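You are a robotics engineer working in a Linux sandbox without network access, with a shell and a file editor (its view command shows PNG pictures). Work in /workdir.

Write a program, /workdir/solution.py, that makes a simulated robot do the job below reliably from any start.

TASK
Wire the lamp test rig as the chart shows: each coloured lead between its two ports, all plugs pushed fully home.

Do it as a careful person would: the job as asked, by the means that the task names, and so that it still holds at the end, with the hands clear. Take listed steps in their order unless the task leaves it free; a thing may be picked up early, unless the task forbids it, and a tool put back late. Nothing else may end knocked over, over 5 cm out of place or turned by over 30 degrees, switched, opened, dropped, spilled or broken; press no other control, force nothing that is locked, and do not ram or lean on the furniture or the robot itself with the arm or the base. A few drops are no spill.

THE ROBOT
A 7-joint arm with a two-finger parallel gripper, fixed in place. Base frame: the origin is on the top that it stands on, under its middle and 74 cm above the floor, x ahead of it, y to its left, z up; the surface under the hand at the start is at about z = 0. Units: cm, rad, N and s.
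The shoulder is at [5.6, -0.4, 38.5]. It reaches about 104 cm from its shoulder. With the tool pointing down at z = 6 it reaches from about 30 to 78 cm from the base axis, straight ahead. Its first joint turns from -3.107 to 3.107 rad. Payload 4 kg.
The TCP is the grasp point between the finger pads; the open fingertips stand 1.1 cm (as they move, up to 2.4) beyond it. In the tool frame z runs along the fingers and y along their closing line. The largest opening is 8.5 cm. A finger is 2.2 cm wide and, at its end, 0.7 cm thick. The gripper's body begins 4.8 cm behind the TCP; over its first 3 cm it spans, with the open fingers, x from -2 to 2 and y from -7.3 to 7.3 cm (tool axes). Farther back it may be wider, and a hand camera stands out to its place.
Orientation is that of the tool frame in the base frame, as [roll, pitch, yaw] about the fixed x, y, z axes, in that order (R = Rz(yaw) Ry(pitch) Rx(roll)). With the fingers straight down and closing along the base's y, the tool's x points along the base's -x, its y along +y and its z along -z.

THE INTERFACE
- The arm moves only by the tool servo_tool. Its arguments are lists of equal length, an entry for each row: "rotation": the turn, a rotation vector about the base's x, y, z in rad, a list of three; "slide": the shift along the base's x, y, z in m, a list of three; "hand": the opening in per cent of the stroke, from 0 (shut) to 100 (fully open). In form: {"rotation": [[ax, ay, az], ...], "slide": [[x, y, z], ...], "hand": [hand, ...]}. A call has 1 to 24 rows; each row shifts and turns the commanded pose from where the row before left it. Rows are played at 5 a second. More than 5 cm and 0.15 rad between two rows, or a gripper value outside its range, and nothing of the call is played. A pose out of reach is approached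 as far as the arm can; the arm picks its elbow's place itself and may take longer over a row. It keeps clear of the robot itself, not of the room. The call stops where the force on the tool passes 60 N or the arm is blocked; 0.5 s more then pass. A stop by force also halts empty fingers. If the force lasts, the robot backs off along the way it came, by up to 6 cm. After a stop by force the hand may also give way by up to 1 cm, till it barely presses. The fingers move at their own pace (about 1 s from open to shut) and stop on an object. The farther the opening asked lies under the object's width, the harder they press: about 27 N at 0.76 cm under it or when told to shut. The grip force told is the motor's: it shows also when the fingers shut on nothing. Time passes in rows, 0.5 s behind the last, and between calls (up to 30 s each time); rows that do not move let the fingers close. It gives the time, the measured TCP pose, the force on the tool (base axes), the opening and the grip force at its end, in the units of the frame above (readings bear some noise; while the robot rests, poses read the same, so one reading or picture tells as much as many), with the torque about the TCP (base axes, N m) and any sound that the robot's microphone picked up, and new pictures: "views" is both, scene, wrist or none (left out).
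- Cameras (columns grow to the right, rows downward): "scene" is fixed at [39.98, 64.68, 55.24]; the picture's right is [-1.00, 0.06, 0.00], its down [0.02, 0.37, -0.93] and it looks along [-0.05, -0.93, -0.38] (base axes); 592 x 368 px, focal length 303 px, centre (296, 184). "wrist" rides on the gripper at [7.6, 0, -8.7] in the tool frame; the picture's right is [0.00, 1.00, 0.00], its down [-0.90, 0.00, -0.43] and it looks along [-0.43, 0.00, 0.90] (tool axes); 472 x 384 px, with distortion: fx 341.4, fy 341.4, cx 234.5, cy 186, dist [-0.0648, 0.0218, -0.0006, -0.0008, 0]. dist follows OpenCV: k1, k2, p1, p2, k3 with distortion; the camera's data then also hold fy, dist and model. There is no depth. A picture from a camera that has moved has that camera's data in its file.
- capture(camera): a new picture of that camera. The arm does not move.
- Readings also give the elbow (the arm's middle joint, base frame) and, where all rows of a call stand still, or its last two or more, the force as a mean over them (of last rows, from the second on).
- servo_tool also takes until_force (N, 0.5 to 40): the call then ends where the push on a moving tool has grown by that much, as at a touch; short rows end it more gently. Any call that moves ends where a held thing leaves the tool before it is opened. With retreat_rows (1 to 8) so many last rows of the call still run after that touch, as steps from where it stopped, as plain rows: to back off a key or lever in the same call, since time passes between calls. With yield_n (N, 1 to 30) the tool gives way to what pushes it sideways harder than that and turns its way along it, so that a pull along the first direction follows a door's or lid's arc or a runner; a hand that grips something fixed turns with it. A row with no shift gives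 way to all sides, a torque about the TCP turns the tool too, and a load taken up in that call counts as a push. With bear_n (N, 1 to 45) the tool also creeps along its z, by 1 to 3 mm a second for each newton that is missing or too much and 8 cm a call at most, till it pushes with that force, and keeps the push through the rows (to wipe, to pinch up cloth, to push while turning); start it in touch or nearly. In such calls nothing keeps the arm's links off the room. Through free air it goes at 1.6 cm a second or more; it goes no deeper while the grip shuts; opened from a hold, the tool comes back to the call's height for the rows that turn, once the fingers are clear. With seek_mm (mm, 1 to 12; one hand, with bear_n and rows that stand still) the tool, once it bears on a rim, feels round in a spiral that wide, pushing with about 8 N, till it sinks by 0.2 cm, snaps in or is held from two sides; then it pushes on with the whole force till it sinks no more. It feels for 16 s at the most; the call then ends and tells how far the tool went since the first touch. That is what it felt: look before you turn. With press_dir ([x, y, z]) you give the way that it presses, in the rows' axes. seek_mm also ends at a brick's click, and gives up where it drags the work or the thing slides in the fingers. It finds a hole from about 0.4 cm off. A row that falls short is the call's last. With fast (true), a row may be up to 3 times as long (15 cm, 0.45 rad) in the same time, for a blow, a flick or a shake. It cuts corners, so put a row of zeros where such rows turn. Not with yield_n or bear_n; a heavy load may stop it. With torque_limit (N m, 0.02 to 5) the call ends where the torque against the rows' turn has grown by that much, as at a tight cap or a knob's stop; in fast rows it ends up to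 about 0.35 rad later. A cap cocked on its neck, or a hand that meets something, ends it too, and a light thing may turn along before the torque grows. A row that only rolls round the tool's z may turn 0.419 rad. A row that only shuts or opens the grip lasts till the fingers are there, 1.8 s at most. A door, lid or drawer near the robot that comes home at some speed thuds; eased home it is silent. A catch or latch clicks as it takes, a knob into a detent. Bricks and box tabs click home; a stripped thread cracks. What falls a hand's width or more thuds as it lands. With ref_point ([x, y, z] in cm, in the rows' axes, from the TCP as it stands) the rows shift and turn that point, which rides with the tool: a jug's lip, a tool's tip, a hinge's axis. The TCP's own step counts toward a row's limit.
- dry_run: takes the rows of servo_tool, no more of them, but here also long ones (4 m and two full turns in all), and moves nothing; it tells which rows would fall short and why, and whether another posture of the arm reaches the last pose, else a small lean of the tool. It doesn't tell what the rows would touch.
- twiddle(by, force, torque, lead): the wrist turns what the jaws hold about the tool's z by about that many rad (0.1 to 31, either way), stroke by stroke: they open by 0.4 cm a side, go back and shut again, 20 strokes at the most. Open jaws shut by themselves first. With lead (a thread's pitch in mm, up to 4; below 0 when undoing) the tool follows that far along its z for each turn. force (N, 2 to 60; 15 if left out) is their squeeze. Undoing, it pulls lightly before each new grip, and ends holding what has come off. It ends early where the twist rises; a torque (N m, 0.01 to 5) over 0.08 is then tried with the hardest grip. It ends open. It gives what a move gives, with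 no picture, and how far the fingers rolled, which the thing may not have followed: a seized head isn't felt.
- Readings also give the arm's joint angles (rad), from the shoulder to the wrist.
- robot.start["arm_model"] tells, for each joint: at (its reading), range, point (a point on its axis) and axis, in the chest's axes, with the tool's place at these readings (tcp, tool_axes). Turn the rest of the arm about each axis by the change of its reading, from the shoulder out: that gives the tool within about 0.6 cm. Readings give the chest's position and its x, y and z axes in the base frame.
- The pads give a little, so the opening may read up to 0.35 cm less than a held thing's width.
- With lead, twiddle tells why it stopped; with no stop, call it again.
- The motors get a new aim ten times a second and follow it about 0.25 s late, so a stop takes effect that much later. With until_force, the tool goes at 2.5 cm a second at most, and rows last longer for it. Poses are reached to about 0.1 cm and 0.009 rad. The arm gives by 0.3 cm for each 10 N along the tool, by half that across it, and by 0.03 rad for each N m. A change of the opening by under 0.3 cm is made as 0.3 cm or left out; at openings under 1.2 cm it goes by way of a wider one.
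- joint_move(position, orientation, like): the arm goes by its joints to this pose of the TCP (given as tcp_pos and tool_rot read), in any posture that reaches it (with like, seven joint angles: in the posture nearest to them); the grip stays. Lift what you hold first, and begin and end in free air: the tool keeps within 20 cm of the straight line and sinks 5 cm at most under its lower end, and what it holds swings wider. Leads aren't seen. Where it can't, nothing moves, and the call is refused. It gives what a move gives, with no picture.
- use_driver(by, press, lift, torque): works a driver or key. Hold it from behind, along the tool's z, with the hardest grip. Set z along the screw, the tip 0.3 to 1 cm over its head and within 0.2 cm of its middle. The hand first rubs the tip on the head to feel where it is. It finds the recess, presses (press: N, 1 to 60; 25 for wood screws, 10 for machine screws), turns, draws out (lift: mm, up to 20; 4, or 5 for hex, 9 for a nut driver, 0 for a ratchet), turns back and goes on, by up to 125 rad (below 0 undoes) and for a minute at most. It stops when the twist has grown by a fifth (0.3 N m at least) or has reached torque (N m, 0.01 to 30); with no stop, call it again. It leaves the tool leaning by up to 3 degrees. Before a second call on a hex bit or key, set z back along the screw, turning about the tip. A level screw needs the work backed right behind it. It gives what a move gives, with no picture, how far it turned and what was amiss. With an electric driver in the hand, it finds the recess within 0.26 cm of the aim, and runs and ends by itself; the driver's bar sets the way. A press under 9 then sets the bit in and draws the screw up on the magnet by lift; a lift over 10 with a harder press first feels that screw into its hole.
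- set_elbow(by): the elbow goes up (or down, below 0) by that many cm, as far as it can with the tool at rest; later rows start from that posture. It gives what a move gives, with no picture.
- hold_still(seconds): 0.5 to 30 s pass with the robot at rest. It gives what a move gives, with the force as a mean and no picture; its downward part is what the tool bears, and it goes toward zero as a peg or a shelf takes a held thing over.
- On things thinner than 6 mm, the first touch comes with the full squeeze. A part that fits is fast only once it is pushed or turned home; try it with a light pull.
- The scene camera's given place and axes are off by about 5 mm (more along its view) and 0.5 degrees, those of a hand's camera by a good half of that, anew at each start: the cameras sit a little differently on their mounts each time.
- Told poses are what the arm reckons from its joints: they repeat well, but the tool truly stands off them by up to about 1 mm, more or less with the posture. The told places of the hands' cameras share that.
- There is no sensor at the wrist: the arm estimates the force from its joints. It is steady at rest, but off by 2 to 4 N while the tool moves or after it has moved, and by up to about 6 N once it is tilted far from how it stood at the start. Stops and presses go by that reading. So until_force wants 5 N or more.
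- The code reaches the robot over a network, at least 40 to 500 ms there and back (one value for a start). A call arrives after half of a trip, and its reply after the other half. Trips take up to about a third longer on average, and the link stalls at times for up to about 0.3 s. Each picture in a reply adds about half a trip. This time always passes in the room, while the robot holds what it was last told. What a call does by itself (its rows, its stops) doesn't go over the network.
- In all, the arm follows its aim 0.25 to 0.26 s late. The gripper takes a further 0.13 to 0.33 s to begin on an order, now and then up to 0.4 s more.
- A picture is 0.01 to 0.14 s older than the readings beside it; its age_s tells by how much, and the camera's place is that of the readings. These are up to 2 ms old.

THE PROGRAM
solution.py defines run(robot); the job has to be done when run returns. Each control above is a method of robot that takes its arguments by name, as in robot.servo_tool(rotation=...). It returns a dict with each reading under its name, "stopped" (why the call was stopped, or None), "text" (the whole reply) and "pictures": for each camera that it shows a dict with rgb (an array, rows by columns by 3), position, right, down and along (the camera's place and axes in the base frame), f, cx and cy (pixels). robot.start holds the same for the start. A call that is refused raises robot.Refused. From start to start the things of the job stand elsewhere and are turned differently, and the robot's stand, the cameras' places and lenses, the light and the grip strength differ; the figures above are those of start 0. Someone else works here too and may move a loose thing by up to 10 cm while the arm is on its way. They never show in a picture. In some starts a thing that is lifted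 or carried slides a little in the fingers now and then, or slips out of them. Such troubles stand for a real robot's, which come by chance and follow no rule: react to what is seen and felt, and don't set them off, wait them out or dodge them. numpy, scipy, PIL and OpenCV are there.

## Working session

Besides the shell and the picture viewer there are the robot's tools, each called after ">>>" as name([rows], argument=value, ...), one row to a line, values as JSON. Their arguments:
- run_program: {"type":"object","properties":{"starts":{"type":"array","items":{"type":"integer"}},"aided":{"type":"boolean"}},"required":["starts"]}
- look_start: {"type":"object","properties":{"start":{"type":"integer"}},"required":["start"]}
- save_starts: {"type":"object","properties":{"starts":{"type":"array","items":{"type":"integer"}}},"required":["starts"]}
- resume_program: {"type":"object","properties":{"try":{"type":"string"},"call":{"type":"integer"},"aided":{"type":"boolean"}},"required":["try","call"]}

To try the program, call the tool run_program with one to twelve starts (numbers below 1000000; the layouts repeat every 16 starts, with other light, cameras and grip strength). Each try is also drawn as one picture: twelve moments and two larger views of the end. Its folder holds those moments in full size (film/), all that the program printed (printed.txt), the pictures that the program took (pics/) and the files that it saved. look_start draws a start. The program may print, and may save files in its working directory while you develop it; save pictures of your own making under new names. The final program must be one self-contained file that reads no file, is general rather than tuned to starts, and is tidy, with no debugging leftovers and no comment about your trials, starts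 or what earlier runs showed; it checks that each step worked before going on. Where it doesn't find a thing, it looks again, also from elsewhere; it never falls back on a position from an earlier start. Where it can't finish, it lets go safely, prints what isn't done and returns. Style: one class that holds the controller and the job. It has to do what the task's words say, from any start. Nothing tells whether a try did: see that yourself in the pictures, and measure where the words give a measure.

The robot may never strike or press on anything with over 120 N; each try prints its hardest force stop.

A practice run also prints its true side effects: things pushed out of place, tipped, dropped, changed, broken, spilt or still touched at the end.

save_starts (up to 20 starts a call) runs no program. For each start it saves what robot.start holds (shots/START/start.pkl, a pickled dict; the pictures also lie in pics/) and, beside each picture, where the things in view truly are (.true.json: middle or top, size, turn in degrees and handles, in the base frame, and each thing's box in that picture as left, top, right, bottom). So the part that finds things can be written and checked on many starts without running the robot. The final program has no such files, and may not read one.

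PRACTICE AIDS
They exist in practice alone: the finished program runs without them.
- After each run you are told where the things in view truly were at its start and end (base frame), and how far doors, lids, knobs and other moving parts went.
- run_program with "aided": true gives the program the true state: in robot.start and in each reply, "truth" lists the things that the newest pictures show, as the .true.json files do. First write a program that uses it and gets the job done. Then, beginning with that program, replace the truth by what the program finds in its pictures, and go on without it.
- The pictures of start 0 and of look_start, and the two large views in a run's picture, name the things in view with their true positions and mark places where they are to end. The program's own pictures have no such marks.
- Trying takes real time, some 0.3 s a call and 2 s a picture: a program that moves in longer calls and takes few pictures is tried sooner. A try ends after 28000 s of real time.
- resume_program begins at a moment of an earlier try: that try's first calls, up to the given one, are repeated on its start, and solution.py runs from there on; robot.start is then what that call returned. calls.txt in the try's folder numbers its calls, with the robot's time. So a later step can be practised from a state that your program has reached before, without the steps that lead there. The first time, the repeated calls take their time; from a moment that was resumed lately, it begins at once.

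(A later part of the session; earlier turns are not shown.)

```bash
cd /workdir && cat src/00_head.py src/10_motion.py src/20_rig.py
```

```text
"""Wire the lamp test rig as its chart shows.

The job is worked out in the rig's own frame: the origin lies on the bench under the middle of the
front panel, x points out of the panel, y runs from the supply to the lamp and z is up (cm, rad).
A pose of the hand is [x, y, z, yaw, pitch, roll] of the point midway between the fingertips.
At yaw 0 the hand camera is on the side away from the rig and a held plug points at the panel.
"""
from itertools import product
from types import SimpleNamespace

import cv2
import numpy as np
from scipy.optimize import least_squares
from scipy.spatial.transform import Rotation

# The rig: five boxes in a row, each with a plus and a minus port.
BOX_PITCH, BOX_WIDTH, BOX_DEPTH, BOX_TOP = 8.8, 8.3, 8.0, 6.3
BOX_TINTS = [(0.85, -0.1, -0.3), (0.0, 0.03, -0.4), (-0.45, 0.45, -0.25), (0.35, -0.9, 0.0), (-0.6, -0.4, -0.25)]
WOOD_TINT = (0.2, -0.35, 0.1)
PORT_Y = np.array([(box - 2) * BOX_PITCH + side for box in range(5) for side in (-2.1, 2.1)])
PORT_Z, PORT_RADIUS, PORT_RIM = 4.2, 0.85, 0.1
RIG_END = 2 * BOX_PITCH + BOX_WIDTH / 2
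PORT_NAMES = [f"{box} {sign}" for box in ("supply", "switch", "meter", "resistor", "lamp") for sign in "+-"]
CHART_TINTS = {"red": (0.9, 0.0), "yellow": (0.25, -0.9), "green": (-0.6, -0.35), "blue": (-0.4, 0.55), "black": (0, 0)}

# The plugs, and the plan view of the bench in which they are sought.
PLUG_RADIUS, BODY, PIN, CABLE_RADIUS, CABLE_LENGTH = 0.65, 2.7, 1.5, 0.2, 31.0
PLUG_LINES = [  # One side's edges, seen from behind and above: (x from the body's middle, radius, degrees from the top).
    [(-1.35, 0.667, -22.5), (-1.35, 0.667, 22.5), (-1.35, 0.667, 67.5), (-0.15, 0.667, 67.5), (1.05, 0.667, 67.5)],
    [(1.05, 0.667, -22.5), (1.05, 0.667, 22.5), (1.05, 0.667, 67.5)],
    [(-1.35, 0.667, 22.5), (-0.15, 0.667, 22.5), (1.05, 0.667, 22.5)],
    [(1.38, 0.56, -22.5), (1.38, 0.56, 22.5), (1.38, 0.56, 67.5)],
    [(1.05, 0.667, 112.5), (1.38, 0.56, 112.5), (1.38, 0.52, 135)],
    [(2.28, 0.26, -15), (2.28, 0.26, 15), (2.28, 0.26, 50)],
    [(1.72, 0.33, 97), (2.28, 0.26, 100), (2.28, 0.26, 135)],
    [(-1.95, 0.19, 90), (-2.71, 0.19, 90)],
    [(-2.93, 0.11, -45), (-2.93, 0.11, 45)]]
BENCH_EDGE = 21.5
CELL, MAP_CORNER, MAP_SHAPE = 0.08, np.array([-6.0, -40.0]), (400, 1000)

# The hand and the arm.
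TIP, STROKE = 2.4, 8.5
FINGERS_DOWN = np.diag([1.0, -1.0, -1.0])
CAMERA_PLACE, CAMERA_LEAN = np.array([7.6, 0.0, -8.7 - TIP]), 0.445
READY_OPENING, MAX_STRETCH, MAX_TWIST = 2.3, 71.0, 2.8
CARRY_HEIGHT, CLEAR_HEIGHT = 7.3, 21.0
MOUNT_DOUBT = np.array([0.4, 0.4, 0.6, 0.01, 0.01, 0.01])
JOINT_GIVE = np.array([0.7, 0.7, 0.7, 0.7, 3.6, 3.6, 3.6]) * 1e-3

# The job.
MAX_STEPS, MAX_GAP = 70, 0.13


def turn_z(angle):
    c, s = np.cos(angle), np.sin(angle)
    return np.array([[c, -s, 0.0], [s, c, 0.0], [0.0, 0.0, 1.0]])


def wrap(angle):
    return (angle + np.pi) % (2 * np.pi) - np.pi


def hand_axes(yaw, pitch, roll):
    """The hand's own frame, x to its camera and z up its fingers: a pitch leans it to the camera's side."""
    return Rotation.from_euler("ZXY", [yaw, roll, pitch]).as_matrix()


def tool_axes(yaw, pitch, roll):
    return hand_axes(yaw, pitch, roll) @ FINGERS_DOWN


def level(yaw):
    return np.array([np.cos(yaw), np.sin(yaw), 0.0])


def blend(first, second, share):
    """A pose between two others; its lean changes evenly in the room, which keeps the wrist within their reach."""
    pose = first + share * (second - first)
    leans = [turn_z(end[3] - pose[3])[:2, :2] @ end[:3:-1] for end in (first, second)]
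    pose[:3:-1] = leans[0] + share * (leans[1] - leans[0])
    return pose


def clearance(pose, opening, points):
    """Least distance of points from the outline of the hand and its camera; below zero inside it."""
    x, y, z = ((points - pose[:3]) @ tool_axes(*pose[3:])).T
    half_x = np.interp(-z, [3.4, 3.7, 9.7, 10.0], [1.1, 2.0, 2.0, 5.7])
    half_y = np.interp(-z, [0, 1.05, 4.7, 5.2, 9.7], [*(opening / 2 + np.array([0.75, 1.45, 2.9, 3.15])), 6.9])
    hand = np.max([abs(x) - half_x, abs(y) - half_y, z], axis=0)
    camera = np.max([abs(x - 7.5) - 3.2, abs(y) - 4.5, z + 9.3], axis=0)
    return np.min(np.minimum(hand, camera), initial=np.inf)


def project(view, points):
    """Pixels of points; those behind the camera or far to its side land outside the picture."""
    local = (np.asarray(points, float) - view.position) @ view.axes
    depth = np.maximum(local[..., 2], 1e-6)
    x, y = np.clip(local[..., 0] / depth, -2, 2), np.clip(local[..., 1] / depth, -2, 2)
    k1, k2, p1, p2, k3 = view.dist
    r = x * x + y * y
    gain = 1 + r * (k1 + r * (k2 + r * k3))
    u = x * gain + 2 * p1 * x * y + p2 * (r + 2 * x * x)
    v = y * gain + p1 * (r + 2 * y * y) + 2 * p2 * x * y
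    return np.stack([u, v], -1) * view.focal + view.centre


def sample(view, image, points, outside=0.0):
    """Values of an image of this view at a two-dimensional array of points."""
    pixels = project(view, points).astype(np.float32)
    return cv2.remap(image, pixels[..., 0], pixels[..., 1], cv2.INTER_LINEAR, borderValue=(outside,) * 4)


def grid(origin, down, across, rows, columns):
    """Points at origin + row * down + column * across."""
    rows, columns = np.asarray(rows, float), np.asarray(columns, float)
    return np.asarray(origin, float) + rows[:, None, None] * down + columns[None, :, None] * across


def ramp(values, low, high):
    return np.clip((values - low) / (high - low), 0, 1)


def bump(values):
    return np.exp(-np.square(values))


def backdrop(values, seen, width):
    """What is left of a plan view when all rises narrower than width are cut off."""
    square = np.ones((round(width / CELL) | 1,) * 2)
    low = cv2.erode(np.where(seen, cv2.blur(values, (3, 3)), np.float32(9)), square)
    return cv2.dilate(np.where(seen, low, np.float32(-9)), square)


def fill_gaps(values, width):
    """A plan view with all dips narrower than width filled, such as the gleam on a plug."""
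    return cv2.morphologyEx(np.float32(values), cv2.MORPH_CLOSE, np.ones((round(width / CELL) | 1,) * 2))


def vertex(values):
    """Where the parabola through three values peaks, from the middle one."""
    return 0.5 * (values[0] - values[2]) / min(values[0] - 2 * values[1] + values[2], -1e-9)


def tints(rgb):
    """Log red/green, log blue/green and log brightness; shade changes only the last."""
    rgb = rgb.astype(np.float32) + 6
    return np.stack([np.log(rgb[..., 0] / rgb[..., 1]), np.log(rgb[..., 2] / rgb[..., 1]), np.log(rgb.mean(-1))], -1)


EX, EY, EZ = np.eye(3)


class Wiring:
    """Controller and job."""

    def __init__(self, robot):
        self.robot = robot
        self.reading = robot.start
        self.origin, self.heading = np.zeros(3), 0.0
        self.mount = np.zeros(6)
        self.opening = STROKE
        self.aim = self.tcp_pose()
        model = robot.start["arm_model"]
        self.shoulder = np.array([*model["point"][0][:2], model["point"][1][2]]) + robot.start["chest position"]
        self.wrist_length = np.linalg.norm(np.subtract(model["tcp"], model["point"][5]))
        self.heard = ""
        self.wood = np.float32([*WOOD_TINT[:2], 4.8])
        self.chart, self.filled, self.proud = {}, {}, []
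        self.setbacks, self.failed_grasps = dict.fromkeys(CHART_TINTS, 0), []

    # ------------------------------------------------------------------ moving

    def tcp_pose(self):
        """Measured place and axes of the TCP in the base frame."""
        return np.array(self.reading["tcp_pos"]), Rotation.from_euler("xyz", self.reading["tool_rot"]).as_matrix()

    def to_base(self, pose):
        axes = turn_z(self.heading) @ tool_axes(*pose[3:])
        return self.origin + turn_z(self.heading) @ pose[:3] - TIP * axes[:, 2], axes

    def from_base(self, place, axes):
        back = turn_z(-self.heading)
        tip = back @ (place + TIP * axes[:, 2] - self.origin)
        yaw, roll, pitch = Rotation.from_matrix(back @ axes @ FINGERS_DOWN).as_euler("ZXY")
        return np.array([*tip, self.unwind(yaw, tip), pitch, roll])

    def pose(self):
        return self.from_base(*self.tcp_pose())

    def outward(self, point):
        """Direction from the arm's first joint to a point: the yaw at which the last joint is centred."""
        ray = np.asarray(point[:3]) - turn_z(-self.heading) @ (self.shoulder - self.origin)
        return np.arctan2(ray[1], ray[0])

    def unwind(self, yaw, point):
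        return self.outward(point) + wrap(yaw - self.outward(point))

    def stretch(self, pose):
        """Distance of the wrist from the shoulder."""
        place, axes = self.to_base(pose)
        return np.linalg.norm(place - self.wrist_length * axes[:, 2] - self.shoulder)

    def play(self, targets, rest=0, **options):
        """Send one row for each TCP pose of the base frame; False if the arm stopped early."""
        targets = list(targets) + [targets[-1]] * rest
        hand = float(np.clip(100 * self.opening / STROKE, 0, 100))
        for first in range(0, len(targets), 24):
            chain = [self.aim] + targets[first:first + 24]
            self.reading = self.robot.servo_tool(
                rotation=[Rotation.from_matrix(b[1] @ a[1].T).as_rotvec().tolist() for a, b in zip(chain, chain[1:])],
                slide=[((b[0] - a[0]) / 100).tolist() for a, b in zip(chain, chain[1:])],
                hand=[hand] * (len(chain) - 1), **options)
            self.heard += "".join(line for line in self.reading["text"].splitlines() if line.startswith("heard"))
            if self.reading["stopped"]:
                self.aim = self.tcp_pose()
                return False
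            self.aim = chain[-1]
        return True

    def move(self, pose, step=4.0, **options):
        """Go to a pose on a straight line, in rows of at most step cm; True if the hand gets there."""
        self.aim, start, pose = self.tcp_pose(), self.pose(), np.array(pose, float)
        pose[3] = self.unwind(pose[3], pose)
        turn = 1.2 * abs(pose[3] - start[3]) + np.linalg.norm(blend(start, pose, 1e-3)[4:] - start[4:]) * 1e3
        count = int(max((np.linalg.norm((pose - start)[:3]) + TIP * turn) / step, turn / 0.14)) + 1
        self.play([self.to_base(blend(start, pose, (k + 1) / count)) for k in range(count)], **options)
        miss = abs(self.pose() - pose)
        return not self.reading["stopped"] and miss[:3].max() < 0.6 and miss[3:].max() < 0.08

    def creep(self, pose, force=9, step=1.5, **options):
        """Move among the cables, stopping at a pull or touch; one stop may be a cable that then slides off."""
        return any(self.move(pose, step, until_force=force, **options) for _ in range(2))

    def grip(self, opening, **options):
        self.opening = opening
        return self.play([self.aim], rest=1, **options)

    def reachable(self, pose):
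        return self.stretch(pose) < MAX_STRETCH and abs(wrap(pose[3] - self.outward(pose))) < MAX_TWIST

    def rise(self, height):
        """Go straight up; where a cable holds the hand, give it slack, turn and work the fingers to shed it."""
        for turn, opening in ((0, self.opening), (0.4, 4.0), (-0.8, 0.6), (0.8, 4.0), (-0.4, 0.6)):
            pose = self.pose()
            if pose[2] > height - 1:
                break
            if turn:
                self.log("snagged")
                pose += [0, 0, min(10 - pose[2], 0) / 2, turn, 0, 0]
                self.creep(pose)
                self.grip(opening)
            self.creep([*pose[:2], height, *pose[3:]])

    def visit(self, pose, **options):
        """Go to a pose by a way that passes over all cables."""
        self.rise(CLEAR_HEIGHT)
        if pose[2] >= CLEAR_HEIGHT:
            return self.move(pose, **options)
        self.move([*pose[:2], CLEAR_HEIGHT, *pose[3:]])
        return self.creep(pose, **options)

    def swing(self, pose):
        """Go high over the bench by the joints, into the posture with the elbow up and the wrist unwound."""
        self.move(self.pose() + [0, 0, max(40 - self.pose()[2], 0), 0, 0, 0])
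        place, axes = self.to_base(pose)
        posture = [wrap(self.heading + self.outward(pose)), 0.6, 0, 1.3, 0, 1.2, wrap(pose[3] - self.outward(pose))]
        for _ in range(2):
            try:
                self.reading = self.robot.joint_move(
                    position=place.tolist(), orientation=Rotation.from_matrix(axes).as_euler("xyz").tolist(), like=posture)
                break
            except self.robot.Refused:
                self.log("swing refused")
                self.move(pose)
        self.aim = self.tcp_pose()

    # ------------------------------------------------------------------ pictures

    @staticmethod
    def vantage(point, distance, yaw, slant, rise=0.2):
        """The pose that sees a point from this distance, slant off the vertical, rise above the picture's middle."""
        pitch = slant + rise - CAMERA_LEAN
        camera = point + distance * (np.sin(slant) * level(yaw) + np.cos(slant) * EZ)
        return np.array([*(camera - tool_axes(yaw, pitch, 0) @ CAMERA_PLACE), yaw, pitch, 0.0])

    def make_view(self, picture, on_hand=True):
        view = SimpleNamespace(
            rgb=np.asarray(picture["rgb"]), on_hand=on_hand, tcp=self.tcp_pose(), opening=self.reading["grip_width"],
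            told=(np.array(picture["position"], float), np.array([picture[k] for k in ("right", "down", "along")], float).T),
            focal=np.array([picture["f"], picture.get("fy", picture["f"])]), centre=np.array([picture["cx"], picture["cy"]]),
            dist=np.array(picture.get("dist", np.zeros(5)), float))
        return self.place_view(view)

    def place_view(self, view):
        """Put the camera into the rig frame, corrected by what is known of its mount."""
        position, axes = view.told
        if view.on_hand:
            position = position + axes @ self.mount[:3]
            axes = axes @ Rotation.from_rotvec(self.mount[3:]).as_matrix()
        back = turn_z(-self.heading)
        view.position, view.axes = back @ (position - self.origin), back @ axes
        return view

    def picture(self):
        """The hand camera's view from where the hand is."""
        self.play([self.aim], views="wrist")
        return self.make_view(self.reading["pictures"]["wrist"])

    def look(self, pose):
        self.visit(pose, rest=2)
        return self.picture()
    # ------------------------------------------------------------------ finding the rig

    @staticmethod
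    def top_pattern(cell):
        """Tints of the boxes' tops and the bench around them, with the grid's coordinates."""
        xs = np.arange(-BOX_DEPTH - 1.6, 2.0, cell)
        ys = np.arange(-RIG_END - 1.2, RIG_END + 1.3, cell)
        x, y = np.meshgrid(xs, ys, indexing="ij")
        pattern = np.tile(np.float32(WOOD_TINT), x.shape + (1,))
        for box, tint in enumerate(BOX_TINTS):
            pattern[(abs(y - (box - 2) * BOX_PITCH) < BOX_PITCH / 2) & (abs(x + BOX_DEPTH / 2) < BOX_DEPTH / 2)] = tint
        pattern[(abs(y) < 2.6) & (abs(x + 4.2) < 2.2)] = (0.0, -0.05, 0.35)
        return cv2.GaussianBlur(pattern, (0, 0), 0.7), xs[0], ys[0]

    def match_top(self, view, reach, angles, cell):
        """For each angle the best fit of the rig's top within reach of the frame's origin: (score, place, angle)."""
        features = tints(view.rgb)
        features[..., 2] = 0.5 * (features[..., 2] - np.percentile(features[..., 2], 65))
        features = cv2.GaussianBlur(features, (0, 0), 0.8) - np.float32(WOOD_TINT)
        pattern, x0, y0 = self.top_pattern(cell)
        rows = np.arange(x0 - reach, 2.0 + reach, cell)
        columns = np.arange(y0 - reach, -y0 + reach, cell)
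        fits = []
        for angle in angles:
            axes = turn_z(angle)
            top = sample(view, features, grid(BOX_TOP * EZ, axes[:, 0], axes[:, 1], rows, columns))
            top += np.random.default_rng(0).normal(0, 0.02, top.shape).astype(np.float32)
            _, score, _, (column, row) = cv2.minMaxLoc(cv2.matchTemplate(top, pattern, cv2.TM_CCOEFF_NORMED))
            fits.append((score, axes @ [rows[row] - x0, columns[column] - y0, 0], angle))
        return sorted(fits, key=lambda fit: -fit[0])

    def shift_frame(self, place, angle):
        self.origin = self.origin + turn_z(self.heading) @ place
        self.heading += angle

    def spot_rig(self, view):
        """Search a whole picture for the rig; sets the frame and gives the match's score."""
        self.origin, self.heading = np.zeros(3), 0.0
        _, place, angle = self.match_top(self.place_view(view), 85, np.arange(-np.pi, np.pi, 0.09), 0.8)[0]
        self.shift_frame(place, angle)
        return self.settle_rig(view)

    def settle_rig(self, view):
        score, place, angle = self.match_top(self.place_view(view), 4, np.linspace(-0.1, 0.1, 21), 0.2)[0]
        self.shift_frame(place, angle)
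        return score


    def views_around(self):
        """The scene camera's view, then those of the hand camera from a high circle round the arm."""
        bearing = self.outward(self.pose())
        yield self.make_view(self.robot.start["pictures"]["scene"], on_hand=False)
        for yaw in bearing + np.array([0, 0.7, -0.7, 1.4, -1.4, 2.1, -2.1]):
            if abs(yaw) < MAX_TWIST:
                self.origin, self.heading = np.zeros(3), 0.0
                self.swing(self.vantage(self.shoulder * [1, 1, 0] + 46 * level(yaw), 56, yaw, 0.0))
                yield self.picture()

    def find_rig(self):
        """Set the frame to the rig and confirm it from straight above; False if the rig is nowhere to be seen."""
        overview = np.array([6.0, 0, 40, 0, 0, 0])
        for view in self.views_around():
            score = self.spot_rig(view)
            self.log("spot", score)
            if score > 0.45 and self.reachable(overview):
                self.swing(overview)
                score = self.settle_rig(self.look(overview))
                self.log("settle", score)
                if score > 0.6:
                    return True
        return False
```

```bash
cd /workdir && cat src/25_ports.py src/30_chart.py src/40_bench.py src/45_measure.py
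```

```text
    def find_ports(self, view, reach):
        """Pixels of the ports that show clearly within reach of where they are expected, by port number."""
        cell, found = 0.06, {}
        rows, columns = np.arange(-reach - 1.5, reach + 1.5, cell), np.arange(-RIG_END - 3, RIG_END + 3, cell)
        panel = grid(PORT_Z * EZ, EZ, EY, rows, columns)
        shade = sample(view, np.log(view.rgb[..., 1].astype(np.float32) + 20), panel, outside=4.5)
        shade += np.random.default_rng(0).normal(0, 0.02, shade.shape).astype(np.float32)
        radius = np.hypot(*np.mgrid[-20:21, -20:21]) * cell
        disc = cv2.GaussianBlur(np.float32(radius > PORT_RADIUS), (0, 0), 1.5)
        ring = np.float32((radius > 0.45) & (radius < 1.2))
        match = np.pad(np.nan_to_num(cv2.matchTemplate(shade, disc, cv2.TM_CCOEFF_NORMED, mask=ring)), 20)
        for port, y in enumerate(PORT_Y):
            near = (abs(rows) < reach)[:, None] & (abs(columns - y) < min(reach, 2.0))
            row, column = np.unravel_index(np.argmax(match * near), match.shape)
            patch = match[row - 1:row + 2, column - 1:column + 2]
            if patch.size == 9 and patch.max() == match[row, column] > 0.75:
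                point = panel[row, column] + cell * (vertex(patch[:, 1]) * EZ + vertex(patch[1]) * EY)
                outline = project(view, point + PORT_RADIUS * np.array([EY, -EY, EZ, -EZ]))
                if np.all((outline > 2) & (outline < np.array(view.rgb.shape[1::-1]) - 3)):
                    found[port] = project(view, point)
        return found

    def fit_rig(self, sightings):
        """Fit the rig's place and the hand camera's mount to the ports seen; gives the typical miss in pixels."""
        def misses(values):
            self.origin, self.heading, self.mount = np.array([*values[:2], 0]), values[2], values[3:]
            errors = [project(self.place_view(view), [0, PORT_Y[port], PORT_Z]) - pixel for view, port, pixel in sightings]
            return np.concatenate([np.ravel(errors) / 0.4, self.mount / MOUNT_DOUBT])

        start = np.array([*self.origin[:2], self.heading, *self.mount])
        best = least_squares(misses, start, x_scale=[1, 1, 0.05, *MOUNT_DOUBT], loss="soft_l1")
        return 0.4 * np.median(abs(misses(best.x)[:2 * len(sightings)]))

    def calibrate(self):
        """Sight the ports from several sides to measure the rig's place and the camera's mount."""
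        sightings = []
        for y, distance, yaw, slant in ((0, 33, 0, 0.62), (0, 20, 0, 0.7), (-13, 20, 0, 0.7), (-11, 23, 0.7, 0.75),
                                        (13, 20, 0, 0.7), (11, 23, -0.7, 0.75)):
            self.move(self.vantage(np.array([0, y, PORT_Z]), distance, yaw, slant, rise=0.05), rest=2)
            view = self.picture()
            found = self.find_ports(view, 2.0 if len(sightings) < 12 else 1.0)
            sightings += [(view, port, pixel) for port, pixel in found.items()]
            miss = self.fit_rig(sightings) if len(sightings) >= 4 else np.inf
        return len(sightings) >= 20 and miss < 0.5

    # ------------------------------------------------------------------ reading the chart

    @staticmethod
    def chart_ports(ink):
        """Centres and radius of the chart's row of ten port discs, supply first, or None."""
        depth = cv2.distanceTransform(np.uint8(ink > 0.33), cv2.DIST_L2, 5)
        count, _, stats, centres = cv2.connectedComponentsWithStats(np.uint8(depth > 3.6))
        width, height, area = stats[1:, 2], stats[1:, 3], stats[1:, 4]
        discs = centres[1:][(area >= 3) & (np.maximum(width, height) < np.minimum(1.8 * np.minimum(width, height) + 1, 18))]
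        for last in discs:
            for first in discs[discs[:, 0] > last[0] + 200]:
                along = (last - first) / np.linalg.norm(last - first)
                row = discs[abs((discs - first) @ [along[1], -along[0]]) < 4]
                row = row[np.argsort(-row[:, 0])]
                gaps = np.linalg.norm(np.diff(row, axis=0), axis=1)
                if len(row) == len(PORT_Y) and gaps.max() < 1.6 * gaps.min():
                    return row, np.median([depth[round(v), round(u)] for u, v in row]) + 0.5
        return None

    def read_chart(self, view):
        """The two ports of each lead, from the colour of the line that leaves each disc; None if unclear."""
        paper = cv2.blur(cv2.morphologyEx(view.rgb, cv2.MORPH_CLOSE, np.ones((31, 31))), (15, 15))
        share = (view.rgb.astype(np.float32) + 6) / (paper.astype(np.float32) + 6)
        ink = 1 - share.min(-1)
        row = self.chart_ports(ink)
        if row is None:
            return None
        centres, radius = row
        across = (centres[0] - centres[-1]) / np.linalg.norm(centres[0] - centres[-1])
        up = np.array([across[1], -across[0]])
        chart, names = {}, list(CHART_TINTS)
        for port, centre in enumerate(centres):
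            lines = []
            for height in np.linspace(1.4, 3.0, 9) * radius:
                u, v = np.round(centre + height * (up + np.linspace(-0.7, 0.7, 41)[:, None] * across)).astype(int).T
                u, v = np.clip(u, 0, ink.shape[1] - 1), np.clip(v, 0, ink.shape[0] - 1)
                darkest = np.argmax(ink[v, u])
                lines.append(share[v[darkest], u[darkest]])
            red, green, blue = np.median(lines, axis=0)
            tint = np.log([red / green, blue / green])
            if min(red, green, blue) > 0.7:
                return None
            chart.setdefault(min(names, key=lambda name: np.linalg.norm(tint - CHART_TINTS[name])), []).append(port)
        return chart if sorted(map(len, chart.values())) == [2] * len(names) else None

    def learn_chart(self):
        for x, y, pitch in ((-8, 0, 0.4), (-8, -6, 0.4), (-8, 6, 0.4), (-4, 0, 0.4), (-11, 0, 0.5), (-11, 0, 0.3)):
            self.chart = self.read_chart(self.look([x, y, 40, 0, pitch, 0])) or {}
            if self.chart:
                return True
        return False

    # ------------------------------------------------------------------ finding plugs and cables

    def covered(self, view, ports):
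        """Mask of the picture's parts that show the fingers, the rig or the plugs in these ports."""
        mask = np.zeros(view.rgb.shape[:2], np.uint8)
        blocks = [((-BOX_DEPTH - 1, -RIG_END - 0.2, 0), (0.1, RIG_END + 0.2, BOX_TOP + 0.2))]
        blocks += [((0, PORT_Y[port] - 0.8, PORT_Z - 0.8), (4.0, PORT_Y[port] + 0.8, PORT_Z + 0.8)) for port in ports]
        for low, high in blocks:
            for y in np.arange(low[1], high[1], 2.0):
                corners = np.array([(a, b, c) for a in (low[0], high[0]) for b in (y, min(y + 2, high[1]))
                                    for c in (low[2], high[2])])
                if np.all((corners - view.position) @ view.axes[:, 2] > 1):
                    cv2.fillConvexPoly(mask, cv2.convexHull(np.int32(project(view, corners))), 1)
        pose = self.from_base(*view.tcp)
        mask[int(project(view, pose[:3] + tool_axes(*pose[3:]) @ [1.3, 0, 0])[1]):] = 1
        return mask

    def map_bench(self, view, height=PLUG_RADIUS):
        """Plan view of the bench: how much each cell looks like each lead, where bulky things are, what is seen."""
        cells = grid([*MAP_CORNER, height], EX, EY, *(np.arange(size) * CELL for size in MAP_SHAPE))
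        covered = sample(view, np.float32(self.covered(view, self.filled if height < PORT_Z else ())), cells, outside=2.0)
        seen, framed = covered == 0, cv2.erode(np.uint8(covered <= 1), np.ones((51, 51)), borderValue=0) > 0
        tint = sample(view, tints(cv2.GaussianBlur(view.rgb, (0, 0), 0.6)), cells)
        middle = seen & (cells[..., 0] > 0) & (cells[..., 0] < BENCH_EDGE) & (abs(cells[..., 1]) < RIG_END + 2)
        if middle.sum() > 4000:
            self.wood = np.median(tint[middle], axis=0)
        warm, cool, light = np.moveaxis(tint - self.wood, -1, 0)
        darkness = -light - backdrop(-light, seen, 2.6)
        colours = {"red": ramp(warm, 0.18, 0.4) * ramp(cool, -0.2, -0.05),
                   "yellow": ramp(-cool, 0.2, 0.45) * ramp(warm, -0.25, -0.1),
                   "green": ramp(-warm, 0.2, 0.42) * ramp(-cool, -0.2, -0.08),
                   "blue": ramp(cool, 0.33, 0.45) * ramp(cool - backdrop(cool, seen, 2.6), 0.1, 0.2)}
        plain = 1 - np.max(list(colours.values()), axis=0)
        colours = {name: share + plain * (fill_gaps(share, 0.7) - share) for name, share in colours.items()}
        hued = cv2.dilate(np.max(list(colours.values()), axis=0), np.ones((5, 5)))
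        dark = ramp(darkness + 2 * np.minimum(cool, 0.25), 0.45, 0.7) * ramp(darkness, 0.1, 0.25) * (1 - hued)
        colours["black"] = np.maximum(dark, fill_gaps(dark, 0.9) * ramp(cool, 0.1, 0.2) * (1 - hued))
        solid = np.max([colours["red"], colours["yellow"], ramp(-light, 0.5, 0.7) * ramp(cool, 0.1, 0.2)], axis=0)
        solid = fill_gaps(solid * (seen & (cells[..., 0] < BENCH_EDGE)), 0.55)
        sighted = np.maximum(cv2.blur(np.float32(seen), (47, 47)), 0.5)
        cores = seen & (cv2.blur(solid, (47, 47)) > 0.78 * sighted)
        bulky = (cv2.dilate(np.uint8(cores), np.ones((57, 57))) > 0) & (solid > 0.1)
        return SimpleNamespace(colours={name: np.float32(share * (seen & ~bulky)) for name, share in colours.items()},
                               seen=seen, framed=framed, bulky=bulky, cells=cells, view=view)

    @staticmethod
    def plug_pattern():
        """Weights for a plug that points along the rows: its parts count for it, the same colour beside it against."""
        along, across = np.mgrid[-50:51, -16:17] * CELL
        across = abs(across)
        body = (abs(along) < BODY / 2) & (across < PLUG_RADIUS)
        sleeve = (along <= -BODY / 2) & (along > -2.4) & (across < 0.35)
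        cable = (along <= -2.4) & (across < 0.22)
        beside = (abs(along) < 2.3) & (across < 1.15) & ~body & ~sleeve & ((across > 0.25) | (along < 0))
        ahead = (along > 2.9) & (across < 0.5)
        parts = ((body, 0.62), (sleeve, 0.2), (cable, 0.18), (beside, -0.7), (ahead, -0.12))
        return cv2.GaussianBlur(np.float32(sum(weight * part / part.sum() for part, weight in parts)), (0, 0), 0.8)

    def find_plugs(self, plan, colour, region):
        """Loose plugs of a colour in a region: each with the body's middle, the direction of its cable and a score."""
        own, pattern, plugs = plan.colours[colour], self.plug_pattern(), []
        others = np.max([share for name, share in plan.colours.items() if name != colour], axis=0)
        evidence = np.maximum(own, 0.35 * np.maximum(others, np.float32(~plan.seen)))
        bulk = cv2.blur(own, (13, 13)) * region
        for _ in range(14):
            _, peak, _, spot = cv2.minMaxLoc(bulk)
            if peak < 0.55:
                break
            cv2.circle(bulk, spot, round(1.3 / CELL), 0, -1)

            def fit(angle):
                c, s = np.cos(angle), np.sin(angle)
                turn = np.array([[c, s], [-s, c]])
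                patch = cv2.warpAffine(evidence, np.c_[turn, spot - turn @ [26, 66]], (53, 133),
                                       flags=cv2.INTER_LINEAR | cv2.WARP_INVERSE_MAP)
                _, score, _, corner = cv2.minMaxLoc(cv2.matchTemplate(patch, pattern, cv2.TM_CCORR))
                return score, angle, (spot + turn @ (np.array(corner) - [10, 16]))[::-1]

            rough = max(map(fit, np.arange(0, 2 * np.pi, 0.13)), key=lambda f: f[0])
            score, angle, cell = max(map(fit, rough[1] + np.linspace(-0.12, 0.12, 13)), key=lambda f: f[0])
            place = np.array([*(MAP_CORNER + cell * CELL), PLUG_RADIUS])
            if score > 0.62:
                plugs.append(SimpleNamespace(colour=colour, place=place, yaw=wrap(angle + np.pi), score=score,
                                             radius=PLUG_RADIUS))
        return plugs

    def scan(self, view, earlier=None, focus=None):
        """Plan view with its loose plugs, best first. An earlier one fills its gaps; a focus narrows the search."""
        plan, known = self.map_bench(view), []
        region = plan.framed & (focus is None or np.linalg.norm(plan.cells - focus, axis=-1) < 8)
        if earlier is not None:
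            plan.bulky |= earlier.bulky
            plan.colours = {name: np.where(plan.seen, share, earlier.colours[name]) * ~plan.bulky
                            for name, share in plan.colours.items()}
            plan.seen |= earlier.seen
            known = [plug for plug in earlier.plugs if focus is None or np.linalg.norm(plug.place - focus) > 3]
        plan.plugs = []
        for colour in self.chart:
            wanted, ends = len(self.open_ports(colour)), []
            found = self.find_plugs(plan, colour, region) if wanted else []
            for plug in sorted(found + [plug for plug in known if plug.colour == colour], key=lambda plug: -plug.score):
                if len(ends) < wanted and all(np.linalg.norm(plug.place - end.place) > 2.0 for end in ends):
                    ends.append(plug)
            plan.plugs += ends
        return plan

    def hidden_plug(self, plan, colour):
        """A stand-in for a plug that cannot be seen, at the place where its cable goes out of sight; or None."""
        spots = plan.cells[::2, ::2][plan.colours[colour][::2, ::2] > 0.6]
        spots = spots[(spots[:, 0] < BENCH_EDGE) & (abs(spots[:, 1]) < RIG_END + 8)]
        known = [plug.place for plug in plan.plugs if plug.colour == colour]
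        known += [PORT_Y[port] * EY + 3 * EX for port, lead in self.filled.items() if lead == colour]
        best, most = None, 0.0
        for spot in spots[::3]:
            offsets = spots - spot
            offsets = offsets[np.linalg.norm(offsets, axis=1) < 2.5]
            if len(offsets) > 25 and all(np.linalg.norm(spot - place) > 4.5 for place in known):
                onward = offsets.mean(axis=0)
                if np.linalg.norm(onward) > most:
                    yaw, most = np.arctan2(onward[1], onward[0]), np.linalg.norm(onward)
                    best = SimpleNamespace(colour=colour, place=spot - 2.4 * level(yaw), yaw=yaw, radius=PLUG_RADIUS)
        return best if most > 0.8 else None

    def shows(self, plan, colour, place, yaw):
        """Whether a plan view has a plug's colour at its place, as far as that place is in sight."""
        offset = (plan.cells - place) @ turn_z(yaw)
        body = plan.seen & (abs(offset[..., 0]) < BODY / 2) & (abs(offset[..., 1]) < PLUG_RADIUS)
        others = np.max([share for name, share in plan.colours.items() if name != colour], axis=0)
        own, bare = plan.colours[colour][body].sum(), (1 - others)[body].sum()
        self.log("   there", own / max(bare, 1), body.sum())
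        return bare < 100 or own > 0.45 * bare

    # ------------------------------------------------------------------ measuring a plug from close by

    @staticmethod
    def edge_matcher(view, frame):
        """A function that tells how well plugs (rows of x, y, z, yaw, pitch, roll in a frame) lie on the view's edges."""
        x, radius, angle = np.moveaxis([pair for line in PLUG_LINES for pair in zip(line, line[1:])], -1, 0)
        side = np.stack([x, radius * np.sin(np.radians(angle)), radius * np.cos(np.radians(angle))], -1)
        edges = np.concatenate([side, side * [1, -1, 1]])
        zoom = 3
        fine = cv2.resize(view.rgb.astype(np.float32), None, fx=zoom, fy=zoom, interpolation=cv2.INTER_CUBIC)
        fine = cv2.GaussianBlur(fine, (0, 0), zoom / 2)
        slopes = [cv2.Sobel(fine, -1, *order, scale=zoom / 8) for order in ((0, 1), (1, 0))]

        def match(plugs):
            points = np.einsum("nij,ekj->neki", Rotation.from_euler("ZYX", plugs[:, 3:]).as_matrix(), edges)
            pixels = project(view, frame[:3] + (points + plugs[:, None, None, :3]) @ hand_axes(*frame[3:]).T)
            start, run = pixels[:, :, 0], pixels[:, :, 1] - pixels[:, :, 0]
            normal = run * [1, -1] / (np.linalg.norm(run, axis=-1, keepdims=True) + 1e-9)
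            contrast = 0
            for share in np.linspace(0.12, 0.88, 6):
                spots = np.float32((start + share * run + 0.5) * zoom - 0.5)
                contrast += sum(cv2.remap(slope, spots, None, cv2.INTER_LINEAR) * normal[..., k, None]
                                for k, slope in enumerate(slopes))
            return np.log1p(np.linalg.norm(contrast, axis=-1) / 6).mean(axis=1)

        return match

    def measure_held(self, expected, belief):
        """Place and turn of the held plug in the hand's frame, or None; belief favours likely ones a little."""
        match = self.edge_matcher(self.picture(), self.pose())
        spread = np.array([1.0, 0.25, 0.9, 0.06, 0.36, 0.5])
        plugs = expected + np.array(list(product(np.arange(-0.9, 0.91, 0.05), np.arange(-0.16, 0.17, 0.08),
                                                 (-0.4, 0, 0.4), [0], np.arange(-0.32, 0.33, 0.04), [0])))
        scores, dice = match(plugs), np.random.default_rng(0)
        plugs = plugs[np.argsort(-scores - belief(plugs))[:8]].repeat(100, axis=0)
        plugs += dice.normal(size=plugs.shape) * [0.06, 0.03, 0.1, 0.01, 0.02, 0.12]
        for _ in range(10):
            best = plugs[np.argsort((plugs[:, 3] / 0.2) ** 2 - match(plugs) - belief(plugs))[:50]]
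            held = best.mean(axis=0)
            plugs = np.clip(dice.multivariate_normal(held, 1.8 * np.cov(best.T), 300), expected - spread, expected + spread)
        self.log("   held", held, "margin", match(held[None])[0] - np.median(scores), self.held_truth(held))
        return held if match(held[None])[0] > np.median(scores) + 0.55 else None

    def measure_taken(self, plug):
        """The same for a plug that has just been gripped: most likely it lies flat on the bench, where it was seen."""
        pose = self.pose()
        axes = hand_axes(*pose[3:])
        expected = np.array([*((plug.place - pose[:3]) @ axes * [1, 0, 1]), 0, -pose[4], 0])

        def belief(plugs):
            tilt = plugs[:, 4] + pose[4]
            underside = pose[2] + plugs[:, :3] @ axes[2] - PLUG_RADIUS * np.cos(tilt) - 1.3 * abs(np.sin(tilt))
            return (0.08 * bump(underside / 0.1) + 0.02 * bump(tilt / 0.05) - 0.8 * tilt ** 2
                    - 0.15 * (plugs[:, 0] - expected[0]) ** 2)

        return self.measure_held(expected, belief)

    def measure_carried(self, held):
        """The same for a plug that has been measured before: most likely it has not slid since."""
        def belief(plugs):
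            change = np.linalg.norm((plugs - held) * [1, 0, 1, 0, 2, 0], axis=1)
            return 0.1 * bump(change / 0.1) - 0.1 * change ** 2

        return self.measure_held(held * [1, 0, 1, 0, 1, 1], belief) if self.holds(PLUG_RADIUS) else None
```

```bash
cd /workdir && cat src/50_grasp.py src/60_handle.py
```

```text
    # ------------------------------------------------------------------ planning a grasp

    def fixed_points(self, plan=None):
        """Points on all that the hand must not touch: the rig, the plugs in it and bulky things on the bench."""
        along, back = np.arange(-RIG_END, RIG_END + 0.1, 0.5), np.arange(-BOX_DEPTH, 0, 0.5)
        heights = np.linspace(0.3, BOX_TOP + 0.3, 8)
        parts = [grid(0 * EX, EY, EZ, along, heights), grid(heights[-1] * EZ, EX, EY, back[::3], along[::2]),
                 grid(RIG_END * EY, EX, EZ, back, heights), grid(-RIG_END * EY, EX, EZ, back, heights),
                 grid((BOX_TOP + 2.4) * EZ, EX, EY, [-5, -3], along[::2])]
        for port, height in product(self.filled, (-PLUG_RADIUS, PLUG_RADIUS)):
            parts.append(grid([0, PORT_Y[port], PORT_Z + height], EX, EY, [0.5, 1.5, 2.5, 3.2], [-0.65, 0.65]))
            parts.append(grid([0, PORT_Y[port], PORT_Z + height / 2], EX, EY, [4, 5], [0]))
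        if plan is not None:
            spots = plan.cells[::6, ::6][plan.bulky[::6, ::6]]
            parts += [spots, spots + 3 * EZ]
        return np.concatenate([part.reshape(-1, 3) for part in parts])

    @staticmethod
    def loose_points(plan, target):
        """Points on the leads other than the target: all of them, and those that stand higher than a cable."""
        offset = plan.cells - target.place
        along, across = offset @ level(target.yaw), abs(offset @ level(target.yaw + np.pi / 2))
        is_plug = target.radius == PLUG_RADIUS
        itself = (abs(along) < 3.6) & (across < target.radius + 0.45)
        body = (abs(along) < BODY / 2) & (across < target.radius - 0.2)
        every, high = np.zeros((2, *MAP_SHAPE), bool)
        for colour, share in plan.colours.items():
            mask = (share > 0.6) & (plan.cells[..., 0] < BENCH_EDGE)
            if colour == target.colour:
                mask &= ~itself
            elif colour == "black":
                mask &= ~(is_plug & (along < -1) & (along > -3.4) & (across < 0.4))
            mask = cv2.morphologyEx(np.uint8(mask), cv2.MORPH_OPEN, np.ones((3, 3)))
            every |= mask > 0
            high |= cv2.morphologyEx(mask, cv2.MORPH_OPEN, np.ones((10, 10))) > 0
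            high |= (mask > 0) & (cv2.dilate(np.uint8(body & (mask > 0)), np.ones((45, 45))) > 0)
        plugs = [grid(plug.place, level(plug.yaw), level(plug.yaw + np.pi / 2), np.arange(-2.8, 2.3, 0.3), [-0.2, 0.2])
                 for plug in plan.plugs if plug is not target]
        return [np.concatenate([plan.cells[::2, ::2][mask[::2, ::2]], np.reshape(plugs, (-1, 3))]) * [1, 1, 0]
                for mask in (every, high)]

    @staticmethod
    def grasp_pose(target, shift, turn, pitch, roll, opening, floor):
        """The pose that has the target between the pads and the fingertips floor above the bench, and its depth."""
        axes = tool_axes(target.yaw + turn, pitch, roll)
        lowest = 1.1 * abs(axes[2, 0]) + (opening / 2 + 0.72) * abs(axes[2, 1])
        depth = (floor + lowest - target.radius) / axes[2, 2]
        middle = target.place * [1, 1, 0] + target.radius * EZ + shift * level(target.yaw)
        return np.array([*(middle + depth * axes[:, 2]), target.yaw + turn, pitch, roll]), depth

    def best_grasp(self, plan, target, options, least_depth, accept=lambda grasp: True):
        """The first of the options (shift, turn, pitch, roll, opening, floor) that is in reach and touches nothing."""
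        near = lambda points, reach: points[np.linalg.norm((points - target.place)[:, :2], axis=1) < reach]
        fixed = near(self.fixed_points(plan), 18)
        every, high = (near(points, 5) for points in self.loose_points(plan, target))
        for option in options:
            pose, depth = self.grasp_pose(target, *option)
            opening, floor = option[4:]
            if depth < least_depth or any(np.linalg.norm(pose[:2] - failed[:2]) < 0.45 for failed in self.failed_grasps):
                continue
            if clearance(pose, opening, fixed) < 0.3 or not self.reachable(pose):
                continue
            shadow = np.array([*pose[:2], 0, pose[3], 0, 0])
            if clearance(shadow, opening, (high if floor > 2 * CABLE_RADIUS else every) + 0.1 * EZ) < -0.05:
                continue
            grasp = SimpleNamespace(target=target, option=option, pose=pose, opening=opening, depth=depth)
            if accept(grasp):
                return grasp
        return None

    def can_plug(self, port, held):
        """Whether a plug that sits like this in the hand can be pushed home in the port."""
        return (-1.05 < held[0] < 0.5 and held[2] > 0.08 and self.reachable(self.socket_pose(port, held, 2.0))
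                and clearance(self.socket_pose(port, held, -PIN), READY_OPENING, self.fixed_points()) > 0.12)

    def plugging_grasp(self, plan, plug, port):
        """A firm grasp with which the plug can be pushed into the port."""
        def fits(grasp):
            place = (plug.place + 0.15 * level(plug.yaw) - grasp.pose[:3]) @ hand_axes(*grasp.pose[3:])
            return self.can_plug(port, np.array([*place, 0, -grasp.pose[4], 0]))

        options = sorted(product((0.45, 0.75), (0.0,), (0.04, 0.12, -0.06, 0.2, 0.28, 0.35), np.linspace(-0.24, 0.24, 13),
                                 (2.3, 1.9), (0.1, 0.43)),
                         key=lambda o: o[0] + abs(o[2]) + 1.5 * abs(o[3]) - 0.2 * o[4] + 2 * o[5])
        return self.best_grasp(plan, plug, options, 0.15, fits)

    def shifting_grasp(self, plan, plug):
        """Any grasp that will do to carry the plug to a better spot."""
        options = sorted(product((0, 0.6, -0.6, 1.2, -1.2, 1.7, -1.7), (0.0, np.pi), (0, 0.15, -0.15, 0.3, -0.3),
                                 np.linspace(-0.28, 0.28, 9), (2.3, 1.8), (0.08, 0.46)),
                         key=lambda o: 0.3 * abs(o[0]) + 0.05 * o[1] + abs(o[2]) + 1.5 * abs(o[3]) - 0.1 * o[4] + o[5])
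        return self.best_grasp(plan, plug, options, 0.15)

    @staticmethod
    def cable_pieces(plan, plug):
        """Follow the plug's cable in steps of 1 cm; the pieces that can be seen, each with its length from the plug."""
        spots = plan.cells[(plan.colours[plug.colour] > 0.6) & (plan.cells[..., 0] < BENCH_EDGE - 1)][:, :2]
        place, heading, pieces = plug.place[:2] + 2.4 * level(plug.yaw)[:2], plug.yaw, []
        for length in range(1, 19):
            ahead = spots - place
            ahead = ahead[(abs(np.linalg.norm(ahead, axis=1) - 1) < 0.15) & (ahead @ level(heading)[:2] > 0.75)]
            if len(ahead) > 3:
                heading = np.arctan2(*ahead.mean(axis=0)[::-1])
            place = place + level(heading)[:2]
            if len(ahead) > 3:
                pieces.append(SimpleNamespace(colour=plug.colour, place=np.array([*place, CABLE_RADIUS]), yaw=heading,
                                              radius=CABLE_RADIUS, length=length))
        return pieces

    def cable_grasp(self, plan, plug):
        """A pinch on the plug's cable, as near to the plug as there is room, else where it lies over other cables."""
        pieces = self.cable_pieces(plan, plug)
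        for floor in (0.02, 0.42):
            options = sorted(((0.0, flip + skew, pitch, 0.0, 1.5 + 2.2 * abs(np.tan(skew)), floor) for flip, skew, pitch
                              in product((0, np.pi), (0, 0.3, -0.3, 0.6, -0.6), (0, 0.12, -0.12, 0.24, -0.24))),
                             key=lambda o: 0.02 * abs(o[1]) + abs(o[2]) + 0.2 * o[4])
            for piece in pieces:
                grasp = self.best_grasp(plan, piece, options, -0.08 - floor)
                if grasp:
                    return grasp
        return None

    def rolling_pose(self, plan, plug):
        """Where the shut fingertips can rest on a plug to roll it away from the rig, or None."""
        fixed = self.fixed_points(plan)
        for ahead, pitch in product(np.arange(-0.7, 0.8, 0.2), (0.0, 0.1, 0.2, 0.3)):
            pose = np.array([*(plug.place + ahead * EX + (PLUG_RADIUS - ahead * pitch) * EZ), 0, pitch, 0])
            if pose[0] < BENCH_EDGE - 7 and clearance(pose, 0.0, fixed) > 0.3 and self.reachable(pose):
                return pose
        return None

    def anchor(self, colour):
        """Where the cable leaves the lead's plug that is in the rig already, or None."""
        return next((np.array([BODY + 1, PORT_Y[port], PORT_Z]) for port, lead in self.filled.items() if lead == colour), None)

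    def parking_spot(self, plan, plug):
        """A free place near the plug, within its cable's reach, where it can be taken from straight above."""
        every, high = (points + EZ for points in self.loose_points(plan, plug))
        fixed, anchor = self.fixed_points(plan), self.anchor(plug.colour)
        yaw = self.outward(plug.place) + np.clip(wrap(plug.yaw - self.outward(plug.place)), -2.2, 2.2)

        def merit(pose):
            distance = np.linalg.norm((pose[:3] - plug.place)[:2])
            span = 0 if anchor is None else np.linalg.norm(pose[:3] + 2.4 * level(yaw) - anchor)
            room = sum(weight * min(clearance(pose + [*(k * level(yaw)), 0, 0, 0], 1.0, points), 0.7)
                       for k in (-0.8, 1.0) for weight, points in ((0.4, every), (1.0, high)))
            return (room - 2 * max(1.5 - clearance(pose, READY_OPENING, fixed), 0) - 0.08 * distance
                    - max(2.5 - distance, 0) - max(span - CABLE_LENGTH + 5, 0))

        spots = (np.array([x, y, 0, yaw, 0, 0])
                 for x, y in product(np.arange(6, BENCH_EDGE - 3, 0.5), np.arange(-RIG_END - 1, RIG_END + 2, 1.0)))
        return max((pose for pose in spots if self.stretch(pose) < MAX_STRETCH - 1), key=merit)

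    # ------------------------------------------------------------------ taking and putting down

    @staticmethod
    def backed(pose, distance):
        """The pose drawn back along the fingers."""
        return pose + [*(distance * hand_axes(*pose[3:])[:, 2]), 0, 0, 0]

    def take(self, grasp):
        """Look once more, reach down and close on the target; True if it is held."""
        target, pose = grasp.target, grasp.pose
        self.opening = grasp.opening
        ready = self.creep(self.backed(pose, 7.5), rest=2)
        if ready and target.radius == PLUG_RADIUS:
            ready = self.shows(self.map_bench(self.picture()), target.colour, target.place, target.yaw)
        if ready:
            if self.creep(self.backed(pose, 1.5), force=7, step=1.0, rest=1):
                self.move(pose, step=0.25, until_force=6, rest=1)
            self.log("short", self.pose()[2] - pose[2])
            if self.pose()[2] < pose[2] + 0.5 + max(grasp.depth, 0):
                self.grip(0.0)
                self.log("grip", self.pose() - pose, self.reading["grip_width"], self.reading["grip_force"])
                if self.holds(target.radius):
                    return True
            self.log("take failed", self.pose()[2] - pose[2], self.reading["grip_width"])
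            self.let_go(grasp.opening)
        self.log("no take")
        self.failed_grasps.append(pose)
        return False

    def holds(self, radius):
        width = self.reading["grip_width"]
        return 1.0 < width < 1.5 if radius == PLUG_RADIUS else 0.06 < width < 0.6

    def let_go(self, opening=READY_OPENING):
        self.grip(opening)
        self.lift(max(self.pose()[2] + 4, CARRY_HEIGHT))

    def lift(self, height):
        pose = self.pose()
        return self.creep(self.backed(pose, (height - pose[2]) / hand_axes(*pose[3:])[2, 2]), step=1.0)

    def put_down(self, grasp, spot):
        """Lay what is held on the bench, its middle at spot (x, y, z, yaw), and let go."""
        shift, turn, pitch = grasp.option[:3]
        there = SimpleNamespace(place=spot[:3], yaw=spot[3], radius=grasp.target.radius)
        pose, depth = self.grasp_pose(there, shift, np.pi * (turn > np.pi / 2), pitch, 0.0, 1.4, 0.1)
        pose[2] += max(depth - grasp.depth, 0)
        if not self.creep([*pose[:2], max(self.pose()[2], pose[2] + 2), *pose[3:]], step=1.0):
            here = self.pose()
            pose = np.array([*here[:2], pose[2] + 0.3, *here[3:]])
        if clearance(pose, READY_OPENING, self.fixed_points()) > 0.2:
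            self.creep(pose + [0, 0, 1.2, 0, 0, 0], force=7, step=1.0) and self.move(pose, step=0.3, until_force=6)
        self.let_go()

    def park(self, plan, grasp):
        """Carry the held plug to a better spot."""
        spot = self.parking_spot(plan, grasp.target)
        self.log("park", spot)
        self.lift(CARRY_HEIGHT if self.pose()[0] > 5 or self.pose()[2] > 3 else 2.0)
        if self.holds(PLUG_RADIUS):
            self.put_down(grasp, spot)
        else:
            self.log("fell")
            self.failed_grasps.append(grasp.pose)
            self.let_go()

    def pull_cable(self, plan, plug):
        """Draw a plug that cannot be taken into the open by its cable; False if there is no room to pinch it."""
        grasp = self.cable_grasp(plan, plug)
        if grasp is None:
            return False
        piece, anchor = grasp.target, self.anchor(plug.colour)
        goal = piece.place + 6 * level(piece.yaw) + (5 if plug.place[0] < 12 else -6) * EX
        goal = np.array([np.clip(goal[0], 9, BENCH_EDGE - 3), np.clip(goal[1], -RIG_END + 2, RIG_END - 2), 0])
        if anchor is not None:
            goal = anchor + (goal - anchor) * min(1, (CABLE_LENGTH - 4 - piece.length) / np.linalg.norm(goal - anchor))
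        self.log("pull", piece.place, piece.length, np.array(grasp.option), goal)
        if self.take(grasp):
            self.lift(2.0)
            yaw = np.arctan2(*(goal - plug.place)[1::-1])
            self.put_down(grasp, np.array([*goal, piece.yaw + np.clip(wrap(yaw - piece.yaw), -0.8, 0.8)]))
        return True

    def roll_out(self, plan, plug):
        """Roll a plug away from the rig under the shut fingertips; False if there is no room for that."""
        pose = self.rolling_pose(plan, plug)
        if pose is None:
            return False
        self.log("roll", pose)
        self.opening = 0.0
        if self.creep(self.backed(pose, 7.0)) and self.creep(self.backed(pose, 0.8), force=7, step=1.0, rest=1):
            self.move(pose, step=0.2, until_force=5)
            self.move(self.pose() + [2 * (plug.place[0] - pose[0] + 1.1), 0, 0, 0, 0, 0], step=0.2, bear_n=6)
            self.log("rolled", self.pose(), self.reading["force"])
        self.lift(CARRY_HEIGHT)
        return True
```

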